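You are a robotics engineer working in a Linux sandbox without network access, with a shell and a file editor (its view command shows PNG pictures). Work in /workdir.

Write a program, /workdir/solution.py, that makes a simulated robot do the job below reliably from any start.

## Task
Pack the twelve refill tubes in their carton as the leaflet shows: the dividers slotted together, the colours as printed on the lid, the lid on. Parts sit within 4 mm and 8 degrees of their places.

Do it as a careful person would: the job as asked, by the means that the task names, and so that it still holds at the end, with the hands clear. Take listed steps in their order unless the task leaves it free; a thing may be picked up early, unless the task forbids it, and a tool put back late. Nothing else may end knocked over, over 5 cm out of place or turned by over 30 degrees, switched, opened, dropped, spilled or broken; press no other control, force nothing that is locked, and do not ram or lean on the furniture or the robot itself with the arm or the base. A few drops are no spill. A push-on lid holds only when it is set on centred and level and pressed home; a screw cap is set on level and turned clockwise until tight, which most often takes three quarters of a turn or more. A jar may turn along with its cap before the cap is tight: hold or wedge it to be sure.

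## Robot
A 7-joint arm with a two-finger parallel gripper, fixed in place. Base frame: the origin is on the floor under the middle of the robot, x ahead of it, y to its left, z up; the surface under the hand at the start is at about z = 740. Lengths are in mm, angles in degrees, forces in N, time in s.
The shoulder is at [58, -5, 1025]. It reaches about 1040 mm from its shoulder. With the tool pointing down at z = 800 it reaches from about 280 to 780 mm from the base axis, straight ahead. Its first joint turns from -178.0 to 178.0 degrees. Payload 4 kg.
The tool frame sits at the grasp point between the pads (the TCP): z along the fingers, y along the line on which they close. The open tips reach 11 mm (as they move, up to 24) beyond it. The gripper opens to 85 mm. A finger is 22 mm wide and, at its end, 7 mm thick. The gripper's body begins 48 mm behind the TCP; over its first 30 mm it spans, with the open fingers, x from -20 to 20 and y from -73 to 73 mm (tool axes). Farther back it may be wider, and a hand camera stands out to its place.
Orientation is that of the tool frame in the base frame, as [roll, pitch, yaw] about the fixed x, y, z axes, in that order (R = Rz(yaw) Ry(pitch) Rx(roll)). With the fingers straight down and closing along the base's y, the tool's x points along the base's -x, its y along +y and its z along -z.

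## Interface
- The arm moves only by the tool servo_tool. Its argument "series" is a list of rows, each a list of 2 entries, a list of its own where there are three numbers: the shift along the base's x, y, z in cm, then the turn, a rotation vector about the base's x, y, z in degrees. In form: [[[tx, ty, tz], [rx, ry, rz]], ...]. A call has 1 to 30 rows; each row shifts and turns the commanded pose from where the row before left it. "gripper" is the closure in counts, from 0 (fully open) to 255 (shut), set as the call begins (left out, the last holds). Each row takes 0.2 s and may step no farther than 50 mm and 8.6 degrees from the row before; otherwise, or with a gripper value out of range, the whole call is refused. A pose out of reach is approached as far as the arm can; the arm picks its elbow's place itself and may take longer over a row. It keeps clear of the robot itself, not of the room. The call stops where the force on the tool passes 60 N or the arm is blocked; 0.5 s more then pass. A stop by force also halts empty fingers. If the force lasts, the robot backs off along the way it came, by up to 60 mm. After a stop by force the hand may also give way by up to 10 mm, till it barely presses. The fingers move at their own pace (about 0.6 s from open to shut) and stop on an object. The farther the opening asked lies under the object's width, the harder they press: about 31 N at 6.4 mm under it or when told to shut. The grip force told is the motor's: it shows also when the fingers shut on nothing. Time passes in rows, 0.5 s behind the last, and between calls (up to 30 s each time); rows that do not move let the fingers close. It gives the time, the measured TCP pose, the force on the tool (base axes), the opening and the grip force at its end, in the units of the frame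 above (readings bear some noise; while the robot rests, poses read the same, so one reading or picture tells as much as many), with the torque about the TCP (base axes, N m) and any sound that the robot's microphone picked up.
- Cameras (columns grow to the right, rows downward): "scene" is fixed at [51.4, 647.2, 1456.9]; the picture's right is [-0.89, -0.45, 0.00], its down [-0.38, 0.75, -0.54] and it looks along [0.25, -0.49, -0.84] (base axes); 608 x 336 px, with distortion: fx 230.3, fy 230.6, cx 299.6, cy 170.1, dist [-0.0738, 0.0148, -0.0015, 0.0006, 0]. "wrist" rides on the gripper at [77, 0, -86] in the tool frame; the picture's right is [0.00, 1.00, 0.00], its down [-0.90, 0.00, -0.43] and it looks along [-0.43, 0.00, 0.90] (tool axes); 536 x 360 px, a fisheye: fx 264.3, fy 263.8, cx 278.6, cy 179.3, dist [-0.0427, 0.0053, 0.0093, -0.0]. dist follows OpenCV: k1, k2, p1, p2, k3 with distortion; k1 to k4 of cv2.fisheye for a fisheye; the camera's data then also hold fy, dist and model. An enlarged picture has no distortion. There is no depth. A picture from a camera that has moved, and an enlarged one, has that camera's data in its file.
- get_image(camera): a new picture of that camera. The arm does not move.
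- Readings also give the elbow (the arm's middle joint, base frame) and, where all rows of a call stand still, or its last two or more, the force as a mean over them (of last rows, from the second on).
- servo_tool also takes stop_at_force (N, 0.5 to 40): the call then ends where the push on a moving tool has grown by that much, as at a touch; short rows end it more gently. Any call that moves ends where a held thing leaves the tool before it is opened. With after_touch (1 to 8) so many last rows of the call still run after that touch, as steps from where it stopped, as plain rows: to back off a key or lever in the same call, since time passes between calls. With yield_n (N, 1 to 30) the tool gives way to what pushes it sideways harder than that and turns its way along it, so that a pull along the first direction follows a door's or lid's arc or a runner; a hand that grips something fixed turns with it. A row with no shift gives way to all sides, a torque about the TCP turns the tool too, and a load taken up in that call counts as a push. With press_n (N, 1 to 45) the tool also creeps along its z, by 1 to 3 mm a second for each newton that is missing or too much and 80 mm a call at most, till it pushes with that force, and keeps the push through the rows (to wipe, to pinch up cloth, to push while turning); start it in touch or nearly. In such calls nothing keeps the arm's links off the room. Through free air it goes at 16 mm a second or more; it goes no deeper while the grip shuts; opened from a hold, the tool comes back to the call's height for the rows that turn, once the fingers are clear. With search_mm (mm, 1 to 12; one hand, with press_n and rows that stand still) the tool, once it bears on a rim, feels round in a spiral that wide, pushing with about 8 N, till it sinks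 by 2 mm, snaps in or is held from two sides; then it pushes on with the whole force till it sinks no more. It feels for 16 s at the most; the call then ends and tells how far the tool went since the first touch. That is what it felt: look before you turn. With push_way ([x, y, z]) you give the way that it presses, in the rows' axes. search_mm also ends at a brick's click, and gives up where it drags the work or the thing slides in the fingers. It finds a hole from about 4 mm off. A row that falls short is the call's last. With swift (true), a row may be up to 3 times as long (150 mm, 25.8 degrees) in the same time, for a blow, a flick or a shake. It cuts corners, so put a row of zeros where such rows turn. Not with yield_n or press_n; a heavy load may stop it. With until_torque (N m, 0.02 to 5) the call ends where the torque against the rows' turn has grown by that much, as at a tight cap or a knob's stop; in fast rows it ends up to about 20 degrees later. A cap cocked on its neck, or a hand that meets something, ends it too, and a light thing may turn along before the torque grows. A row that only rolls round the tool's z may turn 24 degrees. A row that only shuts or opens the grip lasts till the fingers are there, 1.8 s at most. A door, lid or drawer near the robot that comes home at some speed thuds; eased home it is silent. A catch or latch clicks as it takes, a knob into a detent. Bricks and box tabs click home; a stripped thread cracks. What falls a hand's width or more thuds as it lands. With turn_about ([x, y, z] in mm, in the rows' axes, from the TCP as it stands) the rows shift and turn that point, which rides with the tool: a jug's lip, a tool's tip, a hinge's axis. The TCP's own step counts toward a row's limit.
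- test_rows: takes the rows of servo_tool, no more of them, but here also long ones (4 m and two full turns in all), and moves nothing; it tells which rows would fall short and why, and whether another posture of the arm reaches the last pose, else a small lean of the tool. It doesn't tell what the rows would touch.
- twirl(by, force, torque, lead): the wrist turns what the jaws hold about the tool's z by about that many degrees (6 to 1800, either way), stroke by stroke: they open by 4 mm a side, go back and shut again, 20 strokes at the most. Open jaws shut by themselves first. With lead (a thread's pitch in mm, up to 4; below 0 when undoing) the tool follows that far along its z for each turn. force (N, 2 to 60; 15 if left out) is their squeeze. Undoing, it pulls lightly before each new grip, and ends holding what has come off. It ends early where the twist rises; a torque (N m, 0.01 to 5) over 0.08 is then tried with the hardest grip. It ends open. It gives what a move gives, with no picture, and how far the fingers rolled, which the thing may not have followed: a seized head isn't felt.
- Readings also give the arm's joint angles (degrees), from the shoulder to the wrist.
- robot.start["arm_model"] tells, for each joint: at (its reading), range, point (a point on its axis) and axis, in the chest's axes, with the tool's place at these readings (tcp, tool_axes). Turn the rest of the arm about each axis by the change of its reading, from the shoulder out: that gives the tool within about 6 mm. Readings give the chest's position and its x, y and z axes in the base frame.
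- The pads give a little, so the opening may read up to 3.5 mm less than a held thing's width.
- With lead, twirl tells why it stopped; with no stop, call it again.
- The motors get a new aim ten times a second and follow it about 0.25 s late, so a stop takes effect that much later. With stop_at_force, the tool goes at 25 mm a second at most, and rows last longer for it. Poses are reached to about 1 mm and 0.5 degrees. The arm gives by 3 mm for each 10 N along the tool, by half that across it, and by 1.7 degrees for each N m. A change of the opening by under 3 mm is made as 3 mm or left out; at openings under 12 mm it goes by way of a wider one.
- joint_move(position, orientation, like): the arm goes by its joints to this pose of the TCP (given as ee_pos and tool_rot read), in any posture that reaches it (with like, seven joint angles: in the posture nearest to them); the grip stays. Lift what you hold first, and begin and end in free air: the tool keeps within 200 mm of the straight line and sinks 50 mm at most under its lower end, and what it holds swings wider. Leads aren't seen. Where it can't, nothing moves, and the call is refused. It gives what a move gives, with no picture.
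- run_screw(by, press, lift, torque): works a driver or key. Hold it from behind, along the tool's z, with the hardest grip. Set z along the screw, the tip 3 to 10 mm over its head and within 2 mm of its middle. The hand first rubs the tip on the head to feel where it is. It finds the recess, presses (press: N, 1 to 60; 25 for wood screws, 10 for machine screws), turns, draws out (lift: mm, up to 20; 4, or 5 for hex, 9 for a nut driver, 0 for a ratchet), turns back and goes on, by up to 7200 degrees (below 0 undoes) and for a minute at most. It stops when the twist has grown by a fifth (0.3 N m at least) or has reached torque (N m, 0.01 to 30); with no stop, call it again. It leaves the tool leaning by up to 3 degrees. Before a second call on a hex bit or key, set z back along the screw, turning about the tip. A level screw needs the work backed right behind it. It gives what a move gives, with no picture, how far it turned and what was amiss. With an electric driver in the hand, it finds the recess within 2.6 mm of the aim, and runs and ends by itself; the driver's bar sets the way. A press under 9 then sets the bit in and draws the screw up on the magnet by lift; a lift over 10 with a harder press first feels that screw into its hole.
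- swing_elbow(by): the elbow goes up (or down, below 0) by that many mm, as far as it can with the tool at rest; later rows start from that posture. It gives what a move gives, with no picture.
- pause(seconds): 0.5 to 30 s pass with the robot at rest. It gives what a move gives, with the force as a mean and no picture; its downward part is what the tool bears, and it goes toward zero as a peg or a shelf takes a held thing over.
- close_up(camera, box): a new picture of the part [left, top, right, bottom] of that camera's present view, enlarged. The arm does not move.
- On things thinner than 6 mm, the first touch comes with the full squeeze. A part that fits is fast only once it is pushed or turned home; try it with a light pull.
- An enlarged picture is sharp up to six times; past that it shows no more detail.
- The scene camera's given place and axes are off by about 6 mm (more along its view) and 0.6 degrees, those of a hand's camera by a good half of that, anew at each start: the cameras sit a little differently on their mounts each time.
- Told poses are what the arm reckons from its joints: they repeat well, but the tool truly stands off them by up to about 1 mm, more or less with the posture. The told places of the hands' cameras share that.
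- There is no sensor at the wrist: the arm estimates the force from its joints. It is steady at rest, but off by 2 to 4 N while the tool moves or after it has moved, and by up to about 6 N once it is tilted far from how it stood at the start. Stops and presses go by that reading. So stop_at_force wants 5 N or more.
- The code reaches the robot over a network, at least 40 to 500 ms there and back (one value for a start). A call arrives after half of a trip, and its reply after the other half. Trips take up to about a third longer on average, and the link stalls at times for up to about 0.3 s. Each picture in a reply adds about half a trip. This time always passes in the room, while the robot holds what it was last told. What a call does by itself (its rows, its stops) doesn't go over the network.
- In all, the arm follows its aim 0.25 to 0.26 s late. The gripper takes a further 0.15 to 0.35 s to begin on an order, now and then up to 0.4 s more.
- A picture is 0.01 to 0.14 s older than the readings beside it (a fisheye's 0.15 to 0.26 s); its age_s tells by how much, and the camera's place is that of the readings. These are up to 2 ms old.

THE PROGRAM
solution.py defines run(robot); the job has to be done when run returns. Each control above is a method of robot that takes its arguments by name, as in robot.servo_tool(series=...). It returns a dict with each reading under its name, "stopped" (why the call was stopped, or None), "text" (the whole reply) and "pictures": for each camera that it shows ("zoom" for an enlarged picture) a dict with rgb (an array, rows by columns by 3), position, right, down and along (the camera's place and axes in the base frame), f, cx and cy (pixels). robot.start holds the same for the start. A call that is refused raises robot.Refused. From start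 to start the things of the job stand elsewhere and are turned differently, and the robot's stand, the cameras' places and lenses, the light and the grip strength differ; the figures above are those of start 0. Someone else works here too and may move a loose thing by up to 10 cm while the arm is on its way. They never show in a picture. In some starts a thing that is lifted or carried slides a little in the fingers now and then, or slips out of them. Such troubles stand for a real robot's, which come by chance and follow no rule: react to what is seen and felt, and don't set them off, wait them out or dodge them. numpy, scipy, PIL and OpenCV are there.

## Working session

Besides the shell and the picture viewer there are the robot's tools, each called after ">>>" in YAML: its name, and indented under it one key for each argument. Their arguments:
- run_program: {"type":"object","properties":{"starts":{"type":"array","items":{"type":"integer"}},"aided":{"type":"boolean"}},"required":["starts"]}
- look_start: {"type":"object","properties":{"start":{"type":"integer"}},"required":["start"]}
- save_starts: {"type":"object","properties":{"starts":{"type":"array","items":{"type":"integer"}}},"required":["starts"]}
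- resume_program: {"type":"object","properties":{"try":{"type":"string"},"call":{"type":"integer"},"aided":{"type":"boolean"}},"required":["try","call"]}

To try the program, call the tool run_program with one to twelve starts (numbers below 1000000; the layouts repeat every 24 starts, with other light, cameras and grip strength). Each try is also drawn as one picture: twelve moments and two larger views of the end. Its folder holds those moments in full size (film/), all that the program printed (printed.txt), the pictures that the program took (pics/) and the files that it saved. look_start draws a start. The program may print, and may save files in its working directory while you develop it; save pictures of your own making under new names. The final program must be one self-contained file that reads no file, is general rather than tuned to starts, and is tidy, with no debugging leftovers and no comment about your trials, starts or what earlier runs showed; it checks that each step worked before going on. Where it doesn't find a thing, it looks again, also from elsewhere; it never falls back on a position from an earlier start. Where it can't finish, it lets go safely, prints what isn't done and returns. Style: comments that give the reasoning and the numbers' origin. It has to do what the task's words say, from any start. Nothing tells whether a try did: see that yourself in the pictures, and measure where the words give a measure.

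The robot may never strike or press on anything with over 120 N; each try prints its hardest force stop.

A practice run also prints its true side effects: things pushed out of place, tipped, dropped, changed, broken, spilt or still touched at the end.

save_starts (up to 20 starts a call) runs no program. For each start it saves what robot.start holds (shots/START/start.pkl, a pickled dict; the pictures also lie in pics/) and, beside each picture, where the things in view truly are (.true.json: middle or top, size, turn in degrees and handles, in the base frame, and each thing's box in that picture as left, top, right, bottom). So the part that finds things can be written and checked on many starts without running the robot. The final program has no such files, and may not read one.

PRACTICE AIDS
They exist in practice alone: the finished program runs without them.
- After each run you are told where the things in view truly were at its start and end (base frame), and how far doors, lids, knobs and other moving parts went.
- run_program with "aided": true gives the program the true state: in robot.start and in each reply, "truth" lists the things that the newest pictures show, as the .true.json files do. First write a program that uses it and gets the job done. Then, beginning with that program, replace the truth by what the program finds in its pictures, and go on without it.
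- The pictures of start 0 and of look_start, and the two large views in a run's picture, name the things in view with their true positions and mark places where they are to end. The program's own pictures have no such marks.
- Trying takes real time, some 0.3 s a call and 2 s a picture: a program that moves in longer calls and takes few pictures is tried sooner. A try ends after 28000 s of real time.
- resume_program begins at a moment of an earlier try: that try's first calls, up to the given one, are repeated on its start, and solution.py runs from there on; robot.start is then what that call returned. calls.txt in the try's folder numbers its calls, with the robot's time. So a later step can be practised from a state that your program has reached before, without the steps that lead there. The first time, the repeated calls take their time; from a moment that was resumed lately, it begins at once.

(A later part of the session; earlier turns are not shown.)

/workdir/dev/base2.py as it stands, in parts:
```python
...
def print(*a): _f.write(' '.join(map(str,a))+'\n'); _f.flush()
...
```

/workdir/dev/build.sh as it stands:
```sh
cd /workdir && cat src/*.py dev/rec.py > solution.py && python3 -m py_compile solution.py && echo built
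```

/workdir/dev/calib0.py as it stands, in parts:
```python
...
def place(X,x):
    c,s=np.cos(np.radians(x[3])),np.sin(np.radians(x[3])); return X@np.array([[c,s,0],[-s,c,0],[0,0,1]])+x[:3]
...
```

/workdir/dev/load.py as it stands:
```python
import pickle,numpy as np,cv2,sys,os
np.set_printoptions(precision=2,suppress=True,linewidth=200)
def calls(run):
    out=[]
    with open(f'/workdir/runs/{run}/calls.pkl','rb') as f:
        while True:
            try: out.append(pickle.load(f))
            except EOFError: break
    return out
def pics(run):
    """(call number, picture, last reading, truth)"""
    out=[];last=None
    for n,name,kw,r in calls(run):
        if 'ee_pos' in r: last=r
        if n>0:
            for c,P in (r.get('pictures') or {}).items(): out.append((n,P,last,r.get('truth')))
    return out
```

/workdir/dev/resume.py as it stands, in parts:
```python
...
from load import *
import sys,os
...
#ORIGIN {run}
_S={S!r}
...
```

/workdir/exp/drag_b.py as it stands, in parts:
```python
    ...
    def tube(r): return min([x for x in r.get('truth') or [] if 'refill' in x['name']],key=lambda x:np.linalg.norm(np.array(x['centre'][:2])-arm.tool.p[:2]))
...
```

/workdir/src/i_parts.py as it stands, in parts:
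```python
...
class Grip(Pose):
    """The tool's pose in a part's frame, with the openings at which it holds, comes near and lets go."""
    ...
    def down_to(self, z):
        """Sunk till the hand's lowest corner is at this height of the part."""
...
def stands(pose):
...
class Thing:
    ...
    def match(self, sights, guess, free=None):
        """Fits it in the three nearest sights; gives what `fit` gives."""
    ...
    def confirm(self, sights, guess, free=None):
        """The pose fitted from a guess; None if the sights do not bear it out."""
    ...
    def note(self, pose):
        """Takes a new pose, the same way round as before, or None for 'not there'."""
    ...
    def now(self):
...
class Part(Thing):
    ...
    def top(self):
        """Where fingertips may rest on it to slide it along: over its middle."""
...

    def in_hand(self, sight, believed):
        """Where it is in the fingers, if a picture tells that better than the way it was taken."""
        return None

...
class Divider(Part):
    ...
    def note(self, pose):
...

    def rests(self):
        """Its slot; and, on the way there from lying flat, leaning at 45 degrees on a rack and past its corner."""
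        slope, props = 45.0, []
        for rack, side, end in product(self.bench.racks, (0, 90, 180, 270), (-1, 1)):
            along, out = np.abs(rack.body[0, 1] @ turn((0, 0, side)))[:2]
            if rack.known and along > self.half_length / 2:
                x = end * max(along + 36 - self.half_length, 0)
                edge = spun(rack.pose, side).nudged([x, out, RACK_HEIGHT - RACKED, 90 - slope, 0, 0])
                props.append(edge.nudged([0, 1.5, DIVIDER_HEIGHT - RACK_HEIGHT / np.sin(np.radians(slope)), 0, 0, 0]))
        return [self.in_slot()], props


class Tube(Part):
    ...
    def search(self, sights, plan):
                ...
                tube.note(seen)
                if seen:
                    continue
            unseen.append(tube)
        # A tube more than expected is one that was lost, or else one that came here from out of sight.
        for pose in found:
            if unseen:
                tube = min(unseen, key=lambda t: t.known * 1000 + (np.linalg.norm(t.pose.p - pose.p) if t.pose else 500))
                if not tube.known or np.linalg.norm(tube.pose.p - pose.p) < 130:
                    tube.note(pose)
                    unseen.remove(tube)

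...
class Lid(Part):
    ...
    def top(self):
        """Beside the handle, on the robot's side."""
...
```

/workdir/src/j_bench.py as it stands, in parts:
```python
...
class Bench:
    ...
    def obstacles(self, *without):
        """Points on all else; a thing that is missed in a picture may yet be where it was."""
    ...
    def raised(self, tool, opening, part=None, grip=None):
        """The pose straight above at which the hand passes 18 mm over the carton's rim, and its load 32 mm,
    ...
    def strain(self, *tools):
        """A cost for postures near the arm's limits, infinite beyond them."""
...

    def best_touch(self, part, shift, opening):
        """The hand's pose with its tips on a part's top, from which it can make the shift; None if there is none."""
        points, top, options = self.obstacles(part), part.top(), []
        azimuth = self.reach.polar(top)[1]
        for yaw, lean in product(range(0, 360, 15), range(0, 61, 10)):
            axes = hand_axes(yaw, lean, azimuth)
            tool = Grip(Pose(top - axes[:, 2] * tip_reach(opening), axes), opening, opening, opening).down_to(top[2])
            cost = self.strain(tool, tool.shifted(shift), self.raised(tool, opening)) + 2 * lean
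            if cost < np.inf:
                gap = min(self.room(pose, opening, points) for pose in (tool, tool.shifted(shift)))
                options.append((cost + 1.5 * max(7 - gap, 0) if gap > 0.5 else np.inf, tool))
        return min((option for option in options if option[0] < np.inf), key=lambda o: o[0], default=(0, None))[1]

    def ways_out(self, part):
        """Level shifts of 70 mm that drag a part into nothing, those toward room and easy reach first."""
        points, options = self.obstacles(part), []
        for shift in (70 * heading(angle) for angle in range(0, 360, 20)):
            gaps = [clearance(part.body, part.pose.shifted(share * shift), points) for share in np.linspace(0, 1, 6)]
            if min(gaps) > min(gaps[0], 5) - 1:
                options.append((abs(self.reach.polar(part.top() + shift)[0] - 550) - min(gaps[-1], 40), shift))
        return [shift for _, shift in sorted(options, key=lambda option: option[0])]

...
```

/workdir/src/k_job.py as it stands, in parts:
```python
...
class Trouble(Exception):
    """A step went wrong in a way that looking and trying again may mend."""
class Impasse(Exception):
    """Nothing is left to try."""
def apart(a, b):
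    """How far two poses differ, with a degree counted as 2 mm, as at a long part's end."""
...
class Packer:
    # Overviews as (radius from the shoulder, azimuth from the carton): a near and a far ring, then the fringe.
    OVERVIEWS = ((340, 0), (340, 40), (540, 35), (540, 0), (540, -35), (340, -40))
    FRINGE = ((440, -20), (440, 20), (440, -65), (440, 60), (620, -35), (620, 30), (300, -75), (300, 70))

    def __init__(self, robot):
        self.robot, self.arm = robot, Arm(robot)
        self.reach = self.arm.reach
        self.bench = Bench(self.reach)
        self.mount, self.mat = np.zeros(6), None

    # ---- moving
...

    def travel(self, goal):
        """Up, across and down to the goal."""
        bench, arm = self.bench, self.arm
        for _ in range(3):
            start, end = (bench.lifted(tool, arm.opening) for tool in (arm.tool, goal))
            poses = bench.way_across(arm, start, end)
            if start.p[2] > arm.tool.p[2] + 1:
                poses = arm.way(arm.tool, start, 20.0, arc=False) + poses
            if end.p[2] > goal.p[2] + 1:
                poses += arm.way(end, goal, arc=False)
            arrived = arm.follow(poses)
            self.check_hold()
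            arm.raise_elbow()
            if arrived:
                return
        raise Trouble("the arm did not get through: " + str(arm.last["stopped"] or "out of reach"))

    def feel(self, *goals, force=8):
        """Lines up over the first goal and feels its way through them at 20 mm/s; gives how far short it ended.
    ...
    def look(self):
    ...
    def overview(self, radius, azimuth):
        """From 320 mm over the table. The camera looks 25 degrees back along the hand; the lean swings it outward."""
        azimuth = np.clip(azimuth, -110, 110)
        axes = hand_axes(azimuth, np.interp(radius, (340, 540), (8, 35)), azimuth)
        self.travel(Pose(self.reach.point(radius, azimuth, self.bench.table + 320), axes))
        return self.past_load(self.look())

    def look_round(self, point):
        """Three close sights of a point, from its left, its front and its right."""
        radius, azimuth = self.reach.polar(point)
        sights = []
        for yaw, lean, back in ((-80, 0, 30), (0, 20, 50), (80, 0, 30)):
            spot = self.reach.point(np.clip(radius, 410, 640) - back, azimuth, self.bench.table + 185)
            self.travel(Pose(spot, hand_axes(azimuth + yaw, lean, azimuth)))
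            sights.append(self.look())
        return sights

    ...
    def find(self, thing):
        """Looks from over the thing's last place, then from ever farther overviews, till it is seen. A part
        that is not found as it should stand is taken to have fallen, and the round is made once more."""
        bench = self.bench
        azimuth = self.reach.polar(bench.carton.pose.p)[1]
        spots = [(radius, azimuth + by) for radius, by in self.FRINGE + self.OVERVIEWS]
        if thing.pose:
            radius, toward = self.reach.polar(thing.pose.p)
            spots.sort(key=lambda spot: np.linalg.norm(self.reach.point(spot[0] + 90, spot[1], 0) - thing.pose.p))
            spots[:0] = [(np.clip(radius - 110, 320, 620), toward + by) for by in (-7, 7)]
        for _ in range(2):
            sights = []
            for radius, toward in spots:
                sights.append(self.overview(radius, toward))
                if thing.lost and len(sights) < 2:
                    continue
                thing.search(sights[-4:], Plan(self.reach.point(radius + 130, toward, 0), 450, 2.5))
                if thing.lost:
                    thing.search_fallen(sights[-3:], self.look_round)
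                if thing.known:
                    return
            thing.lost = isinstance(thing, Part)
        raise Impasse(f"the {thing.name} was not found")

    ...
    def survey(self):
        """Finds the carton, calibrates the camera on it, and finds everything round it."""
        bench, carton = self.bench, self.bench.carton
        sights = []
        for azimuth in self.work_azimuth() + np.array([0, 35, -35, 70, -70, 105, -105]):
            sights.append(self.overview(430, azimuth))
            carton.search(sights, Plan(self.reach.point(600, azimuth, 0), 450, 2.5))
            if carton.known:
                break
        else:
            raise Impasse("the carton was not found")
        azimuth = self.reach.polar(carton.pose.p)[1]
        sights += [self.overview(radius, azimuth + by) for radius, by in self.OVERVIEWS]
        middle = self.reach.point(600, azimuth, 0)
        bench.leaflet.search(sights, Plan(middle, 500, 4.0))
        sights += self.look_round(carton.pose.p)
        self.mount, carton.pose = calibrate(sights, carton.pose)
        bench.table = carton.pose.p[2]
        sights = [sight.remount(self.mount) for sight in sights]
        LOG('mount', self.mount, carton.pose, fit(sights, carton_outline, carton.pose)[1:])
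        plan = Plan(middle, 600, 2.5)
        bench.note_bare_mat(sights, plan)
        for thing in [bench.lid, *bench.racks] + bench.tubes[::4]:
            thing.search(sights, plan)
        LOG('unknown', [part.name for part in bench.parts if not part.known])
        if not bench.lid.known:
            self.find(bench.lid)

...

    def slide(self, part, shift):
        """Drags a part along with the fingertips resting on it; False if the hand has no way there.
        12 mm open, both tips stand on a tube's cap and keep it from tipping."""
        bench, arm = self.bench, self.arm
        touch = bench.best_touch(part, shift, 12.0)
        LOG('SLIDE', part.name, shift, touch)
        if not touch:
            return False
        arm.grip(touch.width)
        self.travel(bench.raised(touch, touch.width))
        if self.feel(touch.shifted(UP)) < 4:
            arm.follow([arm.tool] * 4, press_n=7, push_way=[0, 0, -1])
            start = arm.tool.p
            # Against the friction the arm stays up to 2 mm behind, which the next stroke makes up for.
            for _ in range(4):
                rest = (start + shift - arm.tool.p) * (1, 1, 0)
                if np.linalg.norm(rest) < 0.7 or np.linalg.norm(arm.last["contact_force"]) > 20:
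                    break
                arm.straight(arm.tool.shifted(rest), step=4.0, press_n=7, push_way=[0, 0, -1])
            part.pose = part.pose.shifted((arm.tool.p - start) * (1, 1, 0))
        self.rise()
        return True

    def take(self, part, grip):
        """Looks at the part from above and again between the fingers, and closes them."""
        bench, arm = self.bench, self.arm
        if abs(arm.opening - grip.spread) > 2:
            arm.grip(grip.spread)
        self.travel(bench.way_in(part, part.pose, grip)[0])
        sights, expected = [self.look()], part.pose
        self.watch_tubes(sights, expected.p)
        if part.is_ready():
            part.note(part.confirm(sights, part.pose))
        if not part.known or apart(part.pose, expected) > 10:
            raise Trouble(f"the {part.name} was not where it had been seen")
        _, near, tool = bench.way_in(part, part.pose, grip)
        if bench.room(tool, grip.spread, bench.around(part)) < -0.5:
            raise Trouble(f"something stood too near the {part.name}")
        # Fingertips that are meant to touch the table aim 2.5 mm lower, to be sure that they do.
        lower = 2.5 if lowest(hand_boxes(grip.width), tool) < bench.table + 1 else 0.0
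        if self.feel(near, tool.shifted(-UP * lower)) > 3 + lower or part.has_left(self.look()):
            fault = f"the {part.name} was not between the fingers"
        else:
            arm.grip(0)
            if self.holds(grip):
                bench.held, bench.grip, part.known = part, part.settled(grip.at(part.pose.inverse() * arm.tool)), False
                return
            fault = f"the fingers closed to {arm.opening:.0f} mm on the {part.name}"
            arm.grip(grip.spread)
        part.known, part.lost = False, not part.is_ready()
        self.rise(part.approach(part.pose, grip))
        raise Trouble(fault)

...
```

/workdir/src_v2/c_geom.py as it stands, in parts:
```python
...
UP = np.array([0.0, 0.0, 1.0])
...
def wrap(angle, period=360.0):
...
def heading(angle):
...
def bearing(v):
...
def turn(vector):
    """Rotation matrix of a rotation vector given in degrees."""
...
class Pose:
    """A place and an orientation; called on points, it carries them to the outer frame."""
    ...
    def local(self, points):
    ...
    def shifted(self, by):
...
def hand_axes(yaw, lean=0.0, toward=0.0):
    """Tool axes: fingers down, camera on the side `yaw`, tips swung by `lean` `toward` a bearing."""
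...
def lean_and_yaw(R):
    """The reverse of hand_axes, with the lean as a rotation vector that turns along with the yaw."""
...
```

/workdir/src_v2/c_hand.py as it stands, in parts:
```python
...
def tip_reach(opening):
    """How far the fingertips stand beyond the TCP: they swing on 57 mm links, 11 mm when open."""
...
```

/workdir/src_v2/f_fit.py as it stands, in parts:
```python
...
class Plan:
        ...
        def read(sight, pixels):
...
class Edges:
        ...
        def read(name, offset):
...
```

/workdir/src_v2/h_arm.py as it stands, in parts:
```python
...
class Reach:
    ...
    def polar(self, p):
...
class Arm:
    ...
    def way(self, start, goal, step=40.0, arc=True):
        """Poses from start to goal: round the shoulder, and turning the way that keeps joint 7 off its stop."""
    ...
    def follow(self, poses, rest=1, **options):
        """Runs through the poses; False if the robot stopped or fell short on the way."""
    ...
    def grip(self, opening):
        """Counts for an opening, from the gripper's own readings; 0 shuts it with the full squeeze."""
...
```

```bash
cd /workdir; python3 - <<'E'
import re
def sub(f,a,b,n=1):
    s=open(f).read(); assert s.count(a)>=1,(f,a); assert n!=1 or s.count(a)==1,(f,a,s.count(a)); open(f,'w').write(s.replace(a,b))
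k='src/k_job.py'
sub(k,'''    OVERVIEWS = ((340, 0), (340, 40), (540, 35), (540, 0), (540, -35), (340, -40))
    FRINGE = ((440, -20), (440, 20), (440, -65), (440, 60), (620, -35), (620, 30), (300, -75), (300, 70))''',
'''    # Nearer than 380 the upper arm would stand upright, where joints 1 and 3 line up and the servo loses its way.
    OVERVIEWS = ((380, 0), (380, 40), (540, 35), (540, 0), (540, -35), (380, -40))
    FRINGE = ((470, -20), (470, 20), (470, -65), (470, 60), (620, -35), (620, 30), (380, -75), (380, 70))''')
sub(k,'''    def travel(self, goal):
        """Up, across and down to the goal."""''','''    def travel(self, goal, exactly=True):
        """Up, across and down to the goal; for a look, wherever the arm gets to will do."""''')
sub(k,'''            if arrived:
                return
        raise Trouble("the arm did not get through: "''','''            if arrived or not (exactly or arm.last["stopped"]):
                return
        raise Trouble("the arm did not get through: "''')
sub(k,'np.interp(radius, (340, 540), (8, 35))','np.interp(radius, (380, 540), (0, 35))')
sub(k,'self.bench.table + 320), axes))','self.bench.table + 320), axes), exactly=False)')
sub(k,'self.travel(Pose(spot, hand_axes(azimuth + yaw, lean, azimuth)))','self.travel(Pose(spot, hand_axes(azimuth + yaw, lean, azimuth)), exactly=False)')
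sub(k,'np.clip(radius - 110, 320, 620)','np.clip(radius - 80, 380, 620)')
sub(k,'self.overview(430, azimuth)','self.overview(470, azimuth)')
sub(k,'''        if not part.known or apart(part.pose, expected) > 10:
            raise''','''        if not part.known or apart(part.pose, expected) > 10:
            part.lost = isinstance(part, Tube) and not part.known
            raise''')
p='src/i_parts.py'
sub(p,'''                if not tube.known or np.linalg.norm(tube.pose.p - pose.p) < 130:
                    tube.note(pose)''','''                if tube.lost and not tube.surely_stands(sights, pose):
                    continue
                if not tube.known or np.linalg.norm(tube.pose.p - pose.p) < 130:
                    tube.note(pose)''')
sub(p,'''    def in_hand(self, sight, believed):
        """Only after a clear slide''','''    def surely_stands(self, sights, pose):
        """One that fell may lean on something with its cap where a standing one's would be; its foot tells."""
        _, agree, visible = self.match(sights, pose)
        return agree[1:].sum() >= max(10, 0.7 * visible[1:].sum())

    def in_hand(self, sight, believed):
        """Only after a clear slide''')
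E
grep -n '"stopped"\]' src/*.py | head; cd dev; python3 - <<'E'
from load import *
for n,name,kw,r in calls('024_start20'):
    if n in (7,11): print(n,repr(r['stopped'])[:200])
E
grep -n '#31[4-9]' ../runs/024_start14/log.txt | cut -c1-150
```

```text
src/h_arm.py:99:            if self.last["stopped"] or np.linalg.norm(self.tool.p - poses[min(first + 29, len(poses) - 1)].p) > 6:
src/k_job.py:61:            if arrived or not (exactly or arm.last["stopped"]):
src/k_job.py:63:        raise Trouble("the arm did not get through: " + str(arm.last["stopped"] or "out of reach"))
7 None
11 None
594:  #314 get_image wrist
595:  #315 servo 16  t624 627.8 158.6 926.2 | -179 -20 15 F 1 -2 0 w 35.9 g0 q 2 33 -20 90 18 39 -14 
596:  #316 get_image wrist
597:  #317 servo 16  t628 648.2 162.9 925.7 | 179 0 95 F 0 0 0 w 35.9 g0 q 0 52 -39 56 31 80 62 
598:  #318 get_image wrist
614:  #319 servo 1 grip=218 t631 648.2 162.7 925.8 | 179 0 95 F 0 0 0 w 12.1 g0 q 0 52 -39 56 31 80 62 
```

```bash
cd /workdir; cat > exp/hook_slide.py <<'E'
def HOOK(k):
    b, arm = k.bench, k.arm
    def measure(t):
        s = k.look_round(t.pose.p)
        t.note(t.confirm(s, t.pose)); return t.pose.p.copy()
    def trial(t, shift, opening, yaw, lean, toward, over, name):
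        d = bearing(shift); before = measure(t)
        best = None
        for flip in (0, 180):
            axes = hand_axes(d + yaw + flip, lean, d + toward); top = t.top()
            tool = Grip(Pose(top - axes[:, 2] * tip_reach(opening), axes), opening, opening, opening).down_to(top[2])
            c = b.strain(tool)
            if best is None or c < best[0]: best = (c, tool)
        tool = best[1]; full = shift * (1 + over / np.linalg.norm(shift))
        room = min(b.room(p, opening, b.obstacles(t)) for p in (tool, tool.shifted(full)))
        b.best_touch = lambda *a: tool
        if room < -0.5: LOG('RES', name, 'no room', room); return
        k.slide(t, full); t.pose = Pose(before + shift)
        after = measure(t); m = after - before
        LOG('RES', name, 'strain', best[0], 'room', room, 'wanted', np.linalg.norm(shift), 'along', m @ heading(d), 'across', m @ heading(d + 90))
    far = b.tubes[6]; far.note(far.confirm([k.look()], far.now())); far.pose = far.pose
    sh = (far.now().p - far.pose.p) * (1, 1, 0)
    az = k.reach.polar(far.pose.p)[1]; side = 90 if wrap(az - bearing(sh)) > 0 else -90
    trial(far, sh, 0.0, 0, 9, side, 0, 'far closed x across9')
    mid = sorted(b.tubes, key=lambda t: abs(t.place.p[0]))[:8]
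    V = [(0, 0, 0, 0, 0), (0, 90, 0, 0, 0), (0, 0, 6, 180, 0), (0, 0, 6, 180, 6), (0, 0, 6, 0, 0), (12, 90, 6, 90, 0), (0, 90, 6, 180, 6), (0, 0, 6, 90, 0)]
    for t, v in zip(mid, V):
        inward = -b.carton.pose.R[:, 1] * np.sign(t.place.p[1])
        u = b.carton.pose.R[:, 0] * (1 if b.carton.pose.local(t.pose.p)[0] < t.place.p[0] else -1)
        trial(t, 3.0 * u, float(v[0]), *v[1:], str(v))
    raise Impasse('done')
E
cd dev; python3 resume.py 024_start14 318 ../exp/hook_slide.py
```

```text
built
```

>>> resume_program:
  try: "024_start14"
  call: 318
  aided: true

```text
start 14: the program ran to its end; ended at 1025 s after 193 calls; force stops 0; side effects: none; picture: runs/026_start14/film.png
truly, at the start (base frame, mm): tube carton middle [722.0, 186.0, 775.0], turned -91.0 degrees; short divider middle [487.0, 587.0, 770.0], turned 3.0 degrees; short divider middle [489.0, 555.0, 770.0], turned 3.0 degrees; short divider middle [491.0, 523.0, 770.0], turned 3.0 degrees; short divider middle [492.0, 491.0, 770.0], turned 3.0 degrees; short divider middle [494.0, 459.0, 770.0], turned 3.0 degrees; long divider middle [586.0, 448.0, 770.0], turned -90.0 degrees; red refill tube middle [578.0, -54.0, 770.0], turned 88.0 degrees; blue refill tube middle [706.0, -193.0, 770.0], turned 60.0 degrees; yellow refill tube middle [591.0, 117.0, 770.0], turned 24.0 degrees; yellow refill tube middle [669.0, 12.0, 770.0], turned -81.0 degrees; red refill tube middle [444.0, 45.0, 770.0], turned 86.0 degrees; blue refill tube middle [570.0, -315.0, 770.0], turned 133.0 degrees; blue refill tube middle [502.0, -131.0, 770.0], turned 98.0 degrees; red refill tube middle [590.0, 23.0, 770.0], turned -179.0 degrees; yellow refill tube middle [632.0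, -241.0, 770.0], turned -31.0 degrees
truly, at the end (base frame, mm): tube carton middle [724.0, 185.0, 775.0], turned -92.0 degrees; short divider middle [722.0, 98.0, 763.0], turned -2.0 degrees; short divider middle [724.0, 142.0, 763.0], turned -2.0 degrees; short divider middle [725.0, 186.0, 763.0], turned -2.0 degrees; short divider middle [726.0, 230.0, 763.0], turned -2.0 degrees; short divider middle [728.0, 274.0, 763.0], turned -2.0 degrees; long divider middle [725.0, 185.0, 763.0], turned -92.0 degrees; red refill tube middle [706.0, 296.0, 773.0], turned -173.0 degrees; blue refill tube middle [746.0, 115.0, 773.0], turned 70.0 degrees; yellow refill tube middle [703.0, 206.0, 773.0], turned 17.0 degrees; yellow refill tube middle [703.0, 161.0, 773.0], turned -106.0 degrees; red refill tube middle [743.0, 74.0, 773.0], turned 171.0 degrees; blue refill tube middle [699.0, 75.0, 773.0], turned 91.0 degrees; blue refill tube middle [750.0, 296.0, 773.0], turned -130.0 degrees; red refill tube middle [699.0, 123.0, 773.0], turned -180.0 degrees; yellow refill tube middle [748.0, 207.0, 773.0], turned -69.0 degrees
Stopped: done
Not packed: lid
```

```bash
cd /workdir; grep RES runs/026_start14/log.txt | cut -c1-200; tail -1 runs/026_start14/log.txt
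```

```text
RES far closed x across9 strain 2.2 room 2.1 wanted 3.0 along 2.7 across 0.43
RES (0, 0, 0, 0, 0) strain 0.90 room 13.1 wanted 3.0 along 2.0 across -0.76
RES (0, 90, 0, 0, 0) strain 2.5 room 13.5 wanted 3.0 along 0.82 across -0.41
RES (0, 0, 6, 180, 0) strain 0.16 room 14.7 wanted 3.0 along -1.5 across 0.20
RES (0, 0, 6, 180, 6) strain 0.19 room 9.7 wanted 3.0 along -1.6 across -0.92
RES (0, 0, 6, 0, 0) strain 0.39 room 14.2 wanted 3.0 along 4.6 across -1.0
RES (12, 90, 6, 90, 0) strain 0.07 room 10.3 wanted 3.0 along 2.4 across 1.3
RES (0, 90, 6, 180, 6) strain 0.27 room 8.4 wanted 3.0 along -2.6 across -1.5
RES (0, 0, 6, 90, 0) strain inf room 13.8 wanted 3.0 along 1.3 across -0.71
real 254.5 cpu 4.3
```

```bash
cd /workdir; cat > dev/ed.py <<'E'
def sub(f,a,b,n=1):
    f='/workdir/src/'+f; s=open(f).read(); assert s.count(a)>=1,(f,a); assert n!=1 or s.count(a)==1,(f,a,s.count(a)); open(f,'w').write(s.replace(a,b))
def between(f,a,z,new):
    f='/workdir/src/'+f; s=open(f).read(); i=s.index(a); j=s.index(z,i); open(f,'w').write(s[:i]+new+s[j:])
E
cd dev; python3 - <<'E'
from ed import *
between('j_bench.py','    def best_touch(','    def ways_out(','''    def best_touch(self, part, shift):
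        """The hand's pose with its shut tips on a part's top, and the stroke that it can make from there toward
        the shift; (None, None) if there is none."""
        points, top, best = self.obstacles(part), part.top(), (np.inf, None, None)
        for cost, axes, stroke in part.strokes(shift):
            tool = Grip(Pose(top - axes[:, 2] * tip_reach(0), axes), 0, 0, 0).down_to(top[2])
            cost += self.strain(tool, tool.shifted(stroke), self.raised(tool, 0))
            if cost < best[0]:
                gap = min(self.room(pose, 0, points) for pose in (tool, tool.shifted(stroke)))
                cost += 1.5 * max(7 - gap, 0)
                if gap > 0.5 and cost < best[0]:
                    best = (cost, tool, stroke)
        return best[1:]

''')
sub('i_parts.py','''    def in_hand(self, sight, believed):
        """Where it is in the fingers,''','''    def strokes(self, shift):
        """Ways to slide it, as (cost, the hand's axes, the stroke); the hand leans outward for more reach."""
        azimuth = self.bench.reach.polar(self.pose.p)[1]
        for yaw, lean in product(range(0, 360, 15), range(0, 61, 10)):
            yield 0.5 * lean, hand_axes(yaw, lean, azimuth), shift

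    def in_hand(self, sight, believed):
        """Where it is in the fingers,''')
sub('i_parts.py','''    def rests(self):
        """Standing on a free spot;''','''    def strokes(self, shift):
        """A standing one tips over unless the fingers bear on the trailing side of its cap. So their width lies
        along the stroke and leans by 3 degrees into it; any lean for reach goes across it."""
        if not stands(self.pose):
            yield from super().strokes(shift)
            return
        for aside, across, flip in product(range(-48, 49, 12), range(-15, 16, 3), (0, 180)):
            way = bearing(shift) + aside
            axes = turn(across * heading(way)) @ hand_axes(way + flip, 3, way)
            yield 0.5 * abs(aside) + abs(across), axes, heading(way) * (shift @ heading(way))

    def rests(self):
        """Standing on a free spot;''')
between('k_job.py','    def slide(','            arm.follow([arm.tool] * 4','''    def slide(self, part, shift):
        """Drags a part along with the shut fingertips resting on it; False if the hand has no way there."""
        bench, arm = self.bench, self.arm
        touch, stroke = bench.best_touch(part, shift)
        LOG('SLIDE', part.name, shift, stroke, touch, touch and lean_and_yaw(touch.R))
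        if not touch:
            return False
        arm.grip(0)
        self.travel(bench.raised(touch, 0))
        if self.feel(touch.shifted(UP)) < 4:
''')
sub('k_job.py','rest = (start + shift - arm.tool.p)','rest = (start + stroke - arm.tool.p)')
E
cd ..; cat > exp/hook_slide.py <<'E'
def HOOK(k):
    b, arm = k.bench, k.arm
    rng = np.random.default_rng(1)
    def measure():
        s = k.look_round(b.carton.pose.p)
        for t in b.tubes: t.note(t.confirm(s, t.now()))
        return [t.pose.p.copy() for t in b.tubes]
    before = measure()
    for rnd in range(2):
        want = []
        for t in b.tubes:
            goal = t.now().p + (0 if rnd else 3.8 * heading(rng.uniform(0, 360)))
            want.append((goal - t.pose.p) * (1, 1, 0)); k.slide(t, want[-1])
        after = measure()
        for t, w, p, q in zip(b.tubes, want, before, after):
            d = bearing(w); LOG('RES', rnd, 'r', k.reach.polar(p)[0], 'dir', wrap(d - k.reach.polar(p)[1]), 'wanted', np.linalg.norm(w), 'along', (q - p) @ heading(d), 'across', (q - p) @ heading(d + 90))
        before = after
    raise Impasse('done')
E
cd dev; python3 resume.py 024_start14 318 ../exp/hook_slide.py
```

```text
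built
```

>>> resume_program:
  try: "024_start14"
  call: 318
  aided: true

```text
start 14: the program ran to its end; ended at 1019 s after 215 calls; force stops 0; side effects: none; picture: runs/027_start14/film.png
truly, at the start (base frame, mm): tube carton middle [722.0, 186.0, 775.0], turned -91.0 degrees; short divider middle [487.0, 587.0, 770.0], turned 3.0 degrees; short divider middle [489.0, 555.0, 770.0], turned 3.0 degrees; short divider middle [491.0, 523.0, 770.0], turned 3.0 degrees; short divider middle [492.0, 491.0, 770.0], turned 3.0 degrees; short divider middle [494.0, 459.0, 770.0], turned 3.0 degrees; long divider middle [586.0, 448.0, 770.0], turned -90.0 degrees; red refill tube middle [578.0, -54.0, 770.0], turned 88.0 degrees; blue refill tube middle [706.0, -193.0, 770.0], turned 60.0 degrees; yellow refill tube middle [591.0, 117.0, 770.0], turned 24.0 degrees; yellow refill tube middle [669.0, 12.0, 770.0], turned -81.0 degrees; red refill tube middle [444.0, 45.0, 770.0], turned 86.0 degrees; blue refill tube middle [570.0, -315.0, 770.0], turned 133.0 degrees; blue refill tube middle [502.0, -131.0, 770.0], turned 98.0 degrees; red refill tube middle [590.0, 23.0, 770.0], turned -179.0 degrees; yellow refill tube middle [632.0, -241.0, 770.0], turned -31.0 degrees
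truly, at the end (base frame, mm): tube carton middle [725.0, 185.0, 775.0], turned -92.0 degrees; short divider middle [722.0, 98.0, 763.0], turned -2.0 degrees; short divider middle [724.0, 142.0, 763.0], turned -2.0 degrees; short divider middle [725.0, 186.0, 763.0], turned -2.0 degrees; short divider middle [727.0, 229.0, 763.0], turned -2.0 degrees; short divider middle [728.0, 274.0, 763.0], turned -2.0 degrees; long divider middle [725.0, 185.0, 763.0], turned -92.0 degrees; red refill tube middle [706.0, 294.0, 773.0], turned -173.0 degrees; blue refill tube middle [745.0, 117.0, 773.0], turned 68.0 degrees; yellow refill tube middle [701.0, 208.0, 773.0], turned 17.0 degrees; yellow refill tube middle [700.0, 164.0, 773.0], turned -108.0 degrees; red refill tube middle [742.0, 75.0, 773.0], turned 171.0 degrees; blue refill tube middle [699.0, 75.0, 773.0], turned 91.0 degrees; blue refill tube middle [749.0, 296.0, 773.0], turned -130.0 degrees; red refill tube middle [699.0, 121.0, 773.0], turned 180.0 degrees; yellow refill tube middle [749.0, 207.0, 773.0], turned -69.0 degrees
Stopped: done
Not packed: lid
```

```bash
cd /workdir; paste -d' ' <(grep RES runs/027_start14/log.txt | cut -c1-200) <(grep SLIDE runs/027_start14/log.txt | sed 's/.*(array/lean/' | cut -c1-40); tail -1 runs/027_start14/log.txt
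```

```text
RES 0 r 648.4 dir 128.4 wanted 3.1 along 3.3 across -1.5 lean([-0.,  3.,  0.]), -41.2369532906384
RES 0 r 687.5 dir 8.4 wanted 2.3 along 2.8 across 0.85 lean([-0., -3.,  0.]), 14.33057086681535
RES 0 r 710.1 dir 44.1 wanted 3.5 along 5.3 across -1.1 lean([ 0., -3.,  0.]), 68.54202238918845
RES 0 r 732.8 dir -51.5 wanted 3.3 along 2.8 across 2.5 lean([ 3., -3.,  0.]), -31.6338631555744
RES 0 r 694.2 dir 103.4 wanted 5.6 along 5.2 across -2.1 lean([-0.,  3.,  0.]), -67.0249217975537
RES 0 r 691.0 dir 120.1 wanted 5.6 along 5.2 across -2.4 lean([-0.,  3.,  0.]), -38.8008331221759
RES 0 r 751.4 dir -106.6 wanted 6.3 along 4.7 across 3.0 lean([-9.  ,  2.98,  0.  ]), 96.38151489
RES 0 r 643.1 dir 128.3 wanted 6.3 along 4.8 across -2.3 lean([-0.,  3.,  0.]), -45.2905711894921
RES 0 r 705.6 dir 168.2 wanted 5.6 along 3.0 across -1.0 lean([9.  , 2.98, 0.  ]), 1.561625719360
RES 0 r 717.8 dir 1.7 wanted 2.6 along 3.5 across 0.53 lean([ 0., -3.,  0.]), 18.27661815713176
RES 0 r 675.2 dir -126.2 wanted 2.8 along 0.44 across 0.86 lean([-0.,  3.,  0.]), 71.47774604624867
RES 0 r 662.5 dir 155.3 wanted 5.8 along 4.3 across -1.2 lean([0., 3., 0.]), -10.64991684735858)
RES 1 r 647.5 dir -29.6 wanted 3.1 along 3.8 across 1.1 lean([-0., -3.,  0.]), -18.9738397846072
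RES 1 r 690.1 dir 171.0 wanted 4.0 along 2.7 across -0.21 lean([-0.,  3.,  0.]), -2.91421491682247
RES 1 r 714.7 dir -157.6 wanted 5.9 along 5.1 across 3.0 lean([-6.  ,  2.99,  0.  ]), 70.95942864
RES 1 r 736.4 dir 175.4 wanted 4.6 along 1.1 across -0.49 lean([15.01,  2.93,  0.  ]), -8.34368552
RES 1 r 695.1 dir -110.1 wanted 4.0 along 4.7 across 2.2 lean([-0.,  3.,  0.]), 79.95027586115819
RES 1 r 690.5 dir -86.3 wanted 3.7 along 2.6 across 1.6 lean([ 0., -3.,  0.]), -64.6903256513689
RES 1 r 753.0 dir 139.6 wanted 4.8 along 4.4 across -1.6 lean([15.01,  2.93,  0.  ]), -17.2162972
RES 1 r 642.0 dir -85.5 wanted 2.7 along 4.5 across 2.0 lean([ 0., -3.,  0.]), -78.5606991667184
RES 1 r 702.9 dir -8.6 wanted 1.1 along 2.7 across -0.01 lean([ 0., -3.,  0.]), 4.622881515040477
RES 1 r 721.3 dir -178.6 wanted 4.7 along 0.43 across 0.80 lean([-12.01,   2.96,   0.  ]), 41.73979
RES 1 r 675.7 dir 115.2 wanted 2.4 along 2.3 across -0.65 lean([0., 3., 0.]), -47.14149240607422)
RES 1 r 659.1 dir -15.8 wanted 2.1 along 3.3 across 0.41 lean([ 0., -3.,  0.]), -1.54226725936712
real 230.6 cpu 9.6
```

```bash
cd /workdir; for i in 5 11 22; do grep -A9 SLIDE runs/027_start14/log.txt | awk -v n=$i '/SLIDE/{c++} c==n' | cut -c1-150; done
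```

```text
SLIDE blue tube [-2.2  5.2  0. ] [-2.2  5.2  0. ] P[[745.1 114.3 828.9]|[-148.7   98.4    3.9]] (array([-0.,  3.,  0.]), -67.02492179755376)
  #42 servo 1 grip=255 t707 750.8 244.1 847.4 | -177 -3 -32 F 1 -1 0 w 0.00 g22 q 22 69 15 22 -14 83 -48 
  #43 servo 9  t709 744.8 114.3 853.7 | -179 3 -67 F 0 -1 1 w 0.00 g22 q 11 66 17 30 -18 85 -70 
  #44 servo 2  t711 744.8 114.4 853.6 | -179 3 -66 F 0 0 1 w 0.00 g22 q 11 66 17 30 -18 85 -70 
  #45 servo 7 stop=8 t713 745.5 114.2 829.0 | 179 2 -67 F 0 -1 0 w 0.00 g22 q 12 67 17 31 -18 83 -69 
  #46 servo 5 pres=7 push=[0, 0, -1] t714 746.6 113.7 827.7 | 180 2 -67 F -1 -1 6 w 0.00 g18 q 12 67 17 31 -18 82 -69 
  #47 servo 3 pres=7 push=[0, 0, -1] t716 745.7 118.7 827.6 | -180 2 -67 F 1 -3 6 w 0.00 g19 q 12 67 17 32 -18 82 -70 
  #48 servo 2 pres=7 push=[0, 0, -1] t717 745.0 118.9 827.6 | -179 2 -67 F 2 -3 6 w 0.00 g19 q 12 67 17 32 -18 81 -70 
  #49 servo 4  t719 742.7 118.9 847.9 | 179 2 -67 F 0 -1 0 w 0.00 g21 q 12 66 17 30 -18 85 -70 
SLIDE yellow tube [-0.9 -2.7  0. ] [-0.9 -2.7  0. ] P[[703.7 206.7 828.9]|[144.6 104.1  -3.8]] (array([-0.,  3.,  0.]), 71.47774604624867)
  #88 servo 1 grip=255 t790 749.4 205.1 849.2 | -179 -2 18 F 1 -1 0 w 0.00 g21 q 16 68 -1 25 1 83 1 
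  #89 servo 11  t793 703.5 207.3 853.4 | 179 2 71 F 0 -1 0 w 0.00 g21 q 16 63 -8 37 9 81 49 
  #90 servo 2  t794 704.2 206.4 853.7 | 180 3 71 F 0 0 0 w 0.00 g22 q 16 63 -8 35 9 83 49 
  #91 servo 7 stop=8 t796 703.5 207.6 829.0 | -179 3 71 F 0 -1 0 w 0.00 g21 q 16 64 -8 37 9 79 49 
  #92 servo 5 pres=7 push=[0, 0, -1] t798 704.5 208.0 827.7 | 179 2 71 F 0 -1 6 w 0.00 g19 q 16 64 -8 38 9 79 49 
  #93 servo 2 pres=7 push=[0, 0, -1] t799 703.5 205.7 827.8 | 179 2 71 F 0 0 5 w 0.00 g18 q 16 64 -8 39 9 78 49 
  #94 servo 4  t801 702.5 204.5 848.6 | -179 3 71 F 0 -1 0 w 0.00 g21 q 16 63 -8 37 9 81 49 
SLIDE yellow tube [-4.44 -1.45  0.  ] [-3.17 -2.86  0.  ] P[[748.8 211.2 829.8]|[156.7  59.7   2.2]] (array([-12.01,   2.96,   0.  ]), 41.739794041542
  #184 servo 1 grip=255 t962 743.2 160.7 849.1 | -180 -3 4 F 1 -1 0 w 0.00 g22 q 13 63 0 37 1 76 -9 
  #185 servo 10  t965 749.1 211.1 855.4 | 168 3 41 F 0 -1 1 w 0.00 g22 q 22 71 1 18 11 89 19 
  #186 servo 2  t966 748.9 211.0 855.1 | 168 2 41 F 0 -1 0 w 0.00 g22 q 22 70 1 21 11 86 19 
  #187 servo 8 stop=8 t969 748.7 210.9 830.7 | 167 3 41 F 0 -1 0 w 0.00 g21 q 22 71 1 24 11 83 18 
  #188 servo 5 pres=7 push=[0, 0, -1] t971 750.5 212.1 828.0 | 167 2 41 F 0 0 6 w 0.00 g21 q 22 71 1 24 11 82 18 
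  #189 servo 3 pres=7 push=[0, 0, -1] t972 747.7 209.7 828.0 | 167 2 41 F 1 0 7 w 0.00 g21 q 22 69 1 28 11 80 18 
  #190 servo 4  t974 745.6 208.0 848.4 | 167 2 41 F 0 0 0 w 0.00 g22 q 22 68 1 25 11 83 18 
```

```bash
cd /workdir/dev; python3 - <<'E'
from ed import *
sub('k_job.py','''            arm.follow([arm.tool] * 4, press_n=7, push_way=[0, 0, -1])
            start = arm.tool.p
            # Against the friction the arm stays up to 2 mm behind, which the next stroke makes up for.
''','''            start = arm.tool.p
            arm.follow([arm.tool] * 4, press_n=7, push_way=[0, 0, -1])
            # The press and the friction each put the arm up to 2 mm off, which the next stroke makes up for.
''')
E
python3 resume.py 024_start14 318 ../exp/hook_slide.py
```

```text
built
```

>>> resume_program:
  try: "024_start14"
  call: 318
  aided: true

```text
start 14: the program ran to its end; ended at 1021 s after 217 calls; force stops 0; side effects: none; picture: runs/028_start14/film.png
truly, at the start (base frame, mm): tube carton middle [722.0, 186.0, 775.0], turned -91.0 degrees; short divider middle [487.0, 587.0, 770.0], turned 3.0 degrees; short divider middle [489.0, 555.0, 770.0], turned 3.0 degrees; short divider middle [491.0, 523.0, 770.0], turned 3.0 degrees; short divider middle [492.0, 491.0, 770.0], turned 3.0 degrees; short divider middle [494.0, 459.0, 770.0], turned 3.0 degrees; long divider middle [586.0, 448.0, 770.0], turned -90.0 degrees; red refill tube middle [578.0, -54.0, 770.0], turned 88.0 degrees; blue refill tube middle [706.0, -193.0, 770.0], turned 60.0 degrees; yellow refill tube middle [591.0, 117.0, 770.0], turned 24.0 degrees; yellow refill tube middle [669.0, 12.0, 770.0], turned -81.0 degrees; red refill tube middle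 [444.0, 45.0, 770.0], turned 86.0 degrees; blue refill tube middle [570.0, -315.0, 770.0], turned 133.0 degrees; blue refill tube middle [502.0, -131.0, 770.0], turned 98.0 degrees; red refill tube middle [590.0, 23.0, 770.0], turned -179.0 degrees; yellow refill tube middle [632.0, -241.0, 770.0], turned -31.0 degrees
truly, at the end (base frame, mm): tube carton middle [725.0, 185.0, 775.0], turned -92.0 degrees; short divider middle [723.0, 97.0, 763.0], turned -2.0 degrees; short divider middle [724.0, 141.0, 763.0], turned -2.0 degrees; short divider middle [725.0, 185.0, 763.0], turned -2.0 degrees; short divider middle [727.0, 229.0, 763.0], turned -2.0 degrees; short divider middle [728.0, 273.0, 763.0], turned -2.0 degrees; long divider middle [725.0, 185.0, 763.0], turned -92.0 degrees; red refill tube middle [706.0, 294.0, 773.0], turned -173.0 degrees; blue refill tube middle [745.0, 117.0, 773.0], turned 69.0 degrees; yellow refill tube middle [702.0, 208.0, 773.0], turned 17.0 degrees; yellow refill tube middle [699.0, 163.0, 773.0], turned -108.0 degrees; red refill tube middle [742.0, 75.0, 773.0], turned 171.0 degrees; blue refill tube middle [698.0, 78.0, 773.0], turned 91.0 degrees; blue refill tube middle [749.0, 296.0, 773.0], turned -130.0 degrees; red refill tube middle [699.0, 120.0, 773.0], turned -180.0 degrees; yellow refill tube middle [746.0, 208.0, 773.0], turned -69.0 degrees
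Stopped: done
Not packed: lid
```

```bash
cd /workdir; paste -d' ' <(grep RES runs/028_start14/log.txt | cut -c1-200) <(grep SLIDE runs/028_start14/log.txt | sed 's/.*(array/lean/' | cut -c1-30); tail -1 runs/028_start14/log.txt
```

```text
RES 0 r 648.3 dir 128.4 wanted 3.1 along 2.5 across -0.84 lean([0., 3., 0.]), -41.292834
RES 0 r 687.5 dir 8.5 wanted 2.3 along 0.82 across -0.25 lean([ 0., -3.,  0.]), 14.4262
RES 0 r 710.1 dir 44.8 wanted 3.5 along 5.6 across -0.56 lean([-0., -3.,  0.]), 69.2945
RES 0 r 732.7 dir -51.2 wanted 3.4 along 3.1 across 1.9 lean([ 3., -3.,  0.]), -31.389
RES 0 r 694.2 dir 103.3 wanted 5.6 along 4.8 across -1.0 lean([-0.,  3.,  0.]), -67.121
RES 0 r 691.0 dir 120.1 wanted 5.6 along 5.9 across -1.8 lean([-0.,  3.,  0.]), -38.811
RES 0 r 751.4 dir -106.5 wanted 6.3 along 7.3 across 1.9 lean([-9.  ,  2.98,  0.  ]), 9
RES 0 r 643.1 dir 128.2 wanted 6.2 along 6.3 across -0.48 lean([-0.,  3.,  0.]), -45.344
RES 0 r 705.6 dir 168.3 wanted 5.6 along 4.9 across -0.33 lean([9.  , 2.98, 0.  ]), 1.67
RES 0 r 717.8 dir 1.6 wanted 2.6 along 2.6 across -0.21 lean([ 0., -3.,  0.]), 18.1479
RES 0 r 675.2 dir -126.3 wanted 2.8 along 1.4 across 0.42 lean([-0.,  3.,  0.]), 71.4479
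RES 0 r 662.5 dir 155.2 wanted 5.8 along 5.4 across 0.28 lean([0., 3., 0.]), -10.732412
RES 1 r 647.5 dir -9.6 wanted 2.8 along 3.6 across 0.46 lean([-0., -3.,  0.]), 0.90416
RES 1 r 688.3 dir 136.4 wanted 2.9 along 2.4 across -1.3 lean([-0.,  3.,  0.]), -37.653
RES 1 r 714.5 dir -152.0 wanted 5.9 along 5.0 across 2.9 lean([-3.,  3.,  0.]), 76.6579
RES 1 r 736.1 dir 167.2 wanted 4.4 along 3.4 across -2.5 lean([12.01,  2.96,  0.  ]), -
RES 1 r 694.1 dir -97.2 wanted 3.1 along 4.3 across 1.9 lean([0., 3., 0.]), 92.7878932
RES 1 r 689.7 dir -75.6 wanted 4.1 along 3.8 across 1.1 lean([ 0., -3.,  0.]), -53.996
RES 1 r 751.2 dir 110.1 wanted 5.6 along 6.3 across -2.2 lean([12.01,  2.96,  0.  ]), -
RES 1 r 639.6 dir -46.8 wanted 3.8 along 3.3 across 2.4 lean([ 0., -3.,  0.]), -39.936
RES 1 r 700.9 dir 2.5 wanted 3.0 along 2.9 across 0.13 lean([-0., -3.,  0.]), 15.6803
RES 1 r 720.5 dir 170.2 wanted 3.9 along 2.3 across -1.4 lean([12.01,  2.96,  0.  ]), -
RES 1 r 674.7 dir 92.3 wanted 2.7 along 2.3 across -0.90 lean([-0.,  3.,  0.]), -70.071
RES 1 r 657.5 dir 6.2 wanted 3.6 along 3.6 across -0.42 lean([ 0., -3.,  0.]), 20.4162
real 285.7 cpu 10.4
```

```bash
cd /workdir; sh dev/build.sh
```

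```text
built
```

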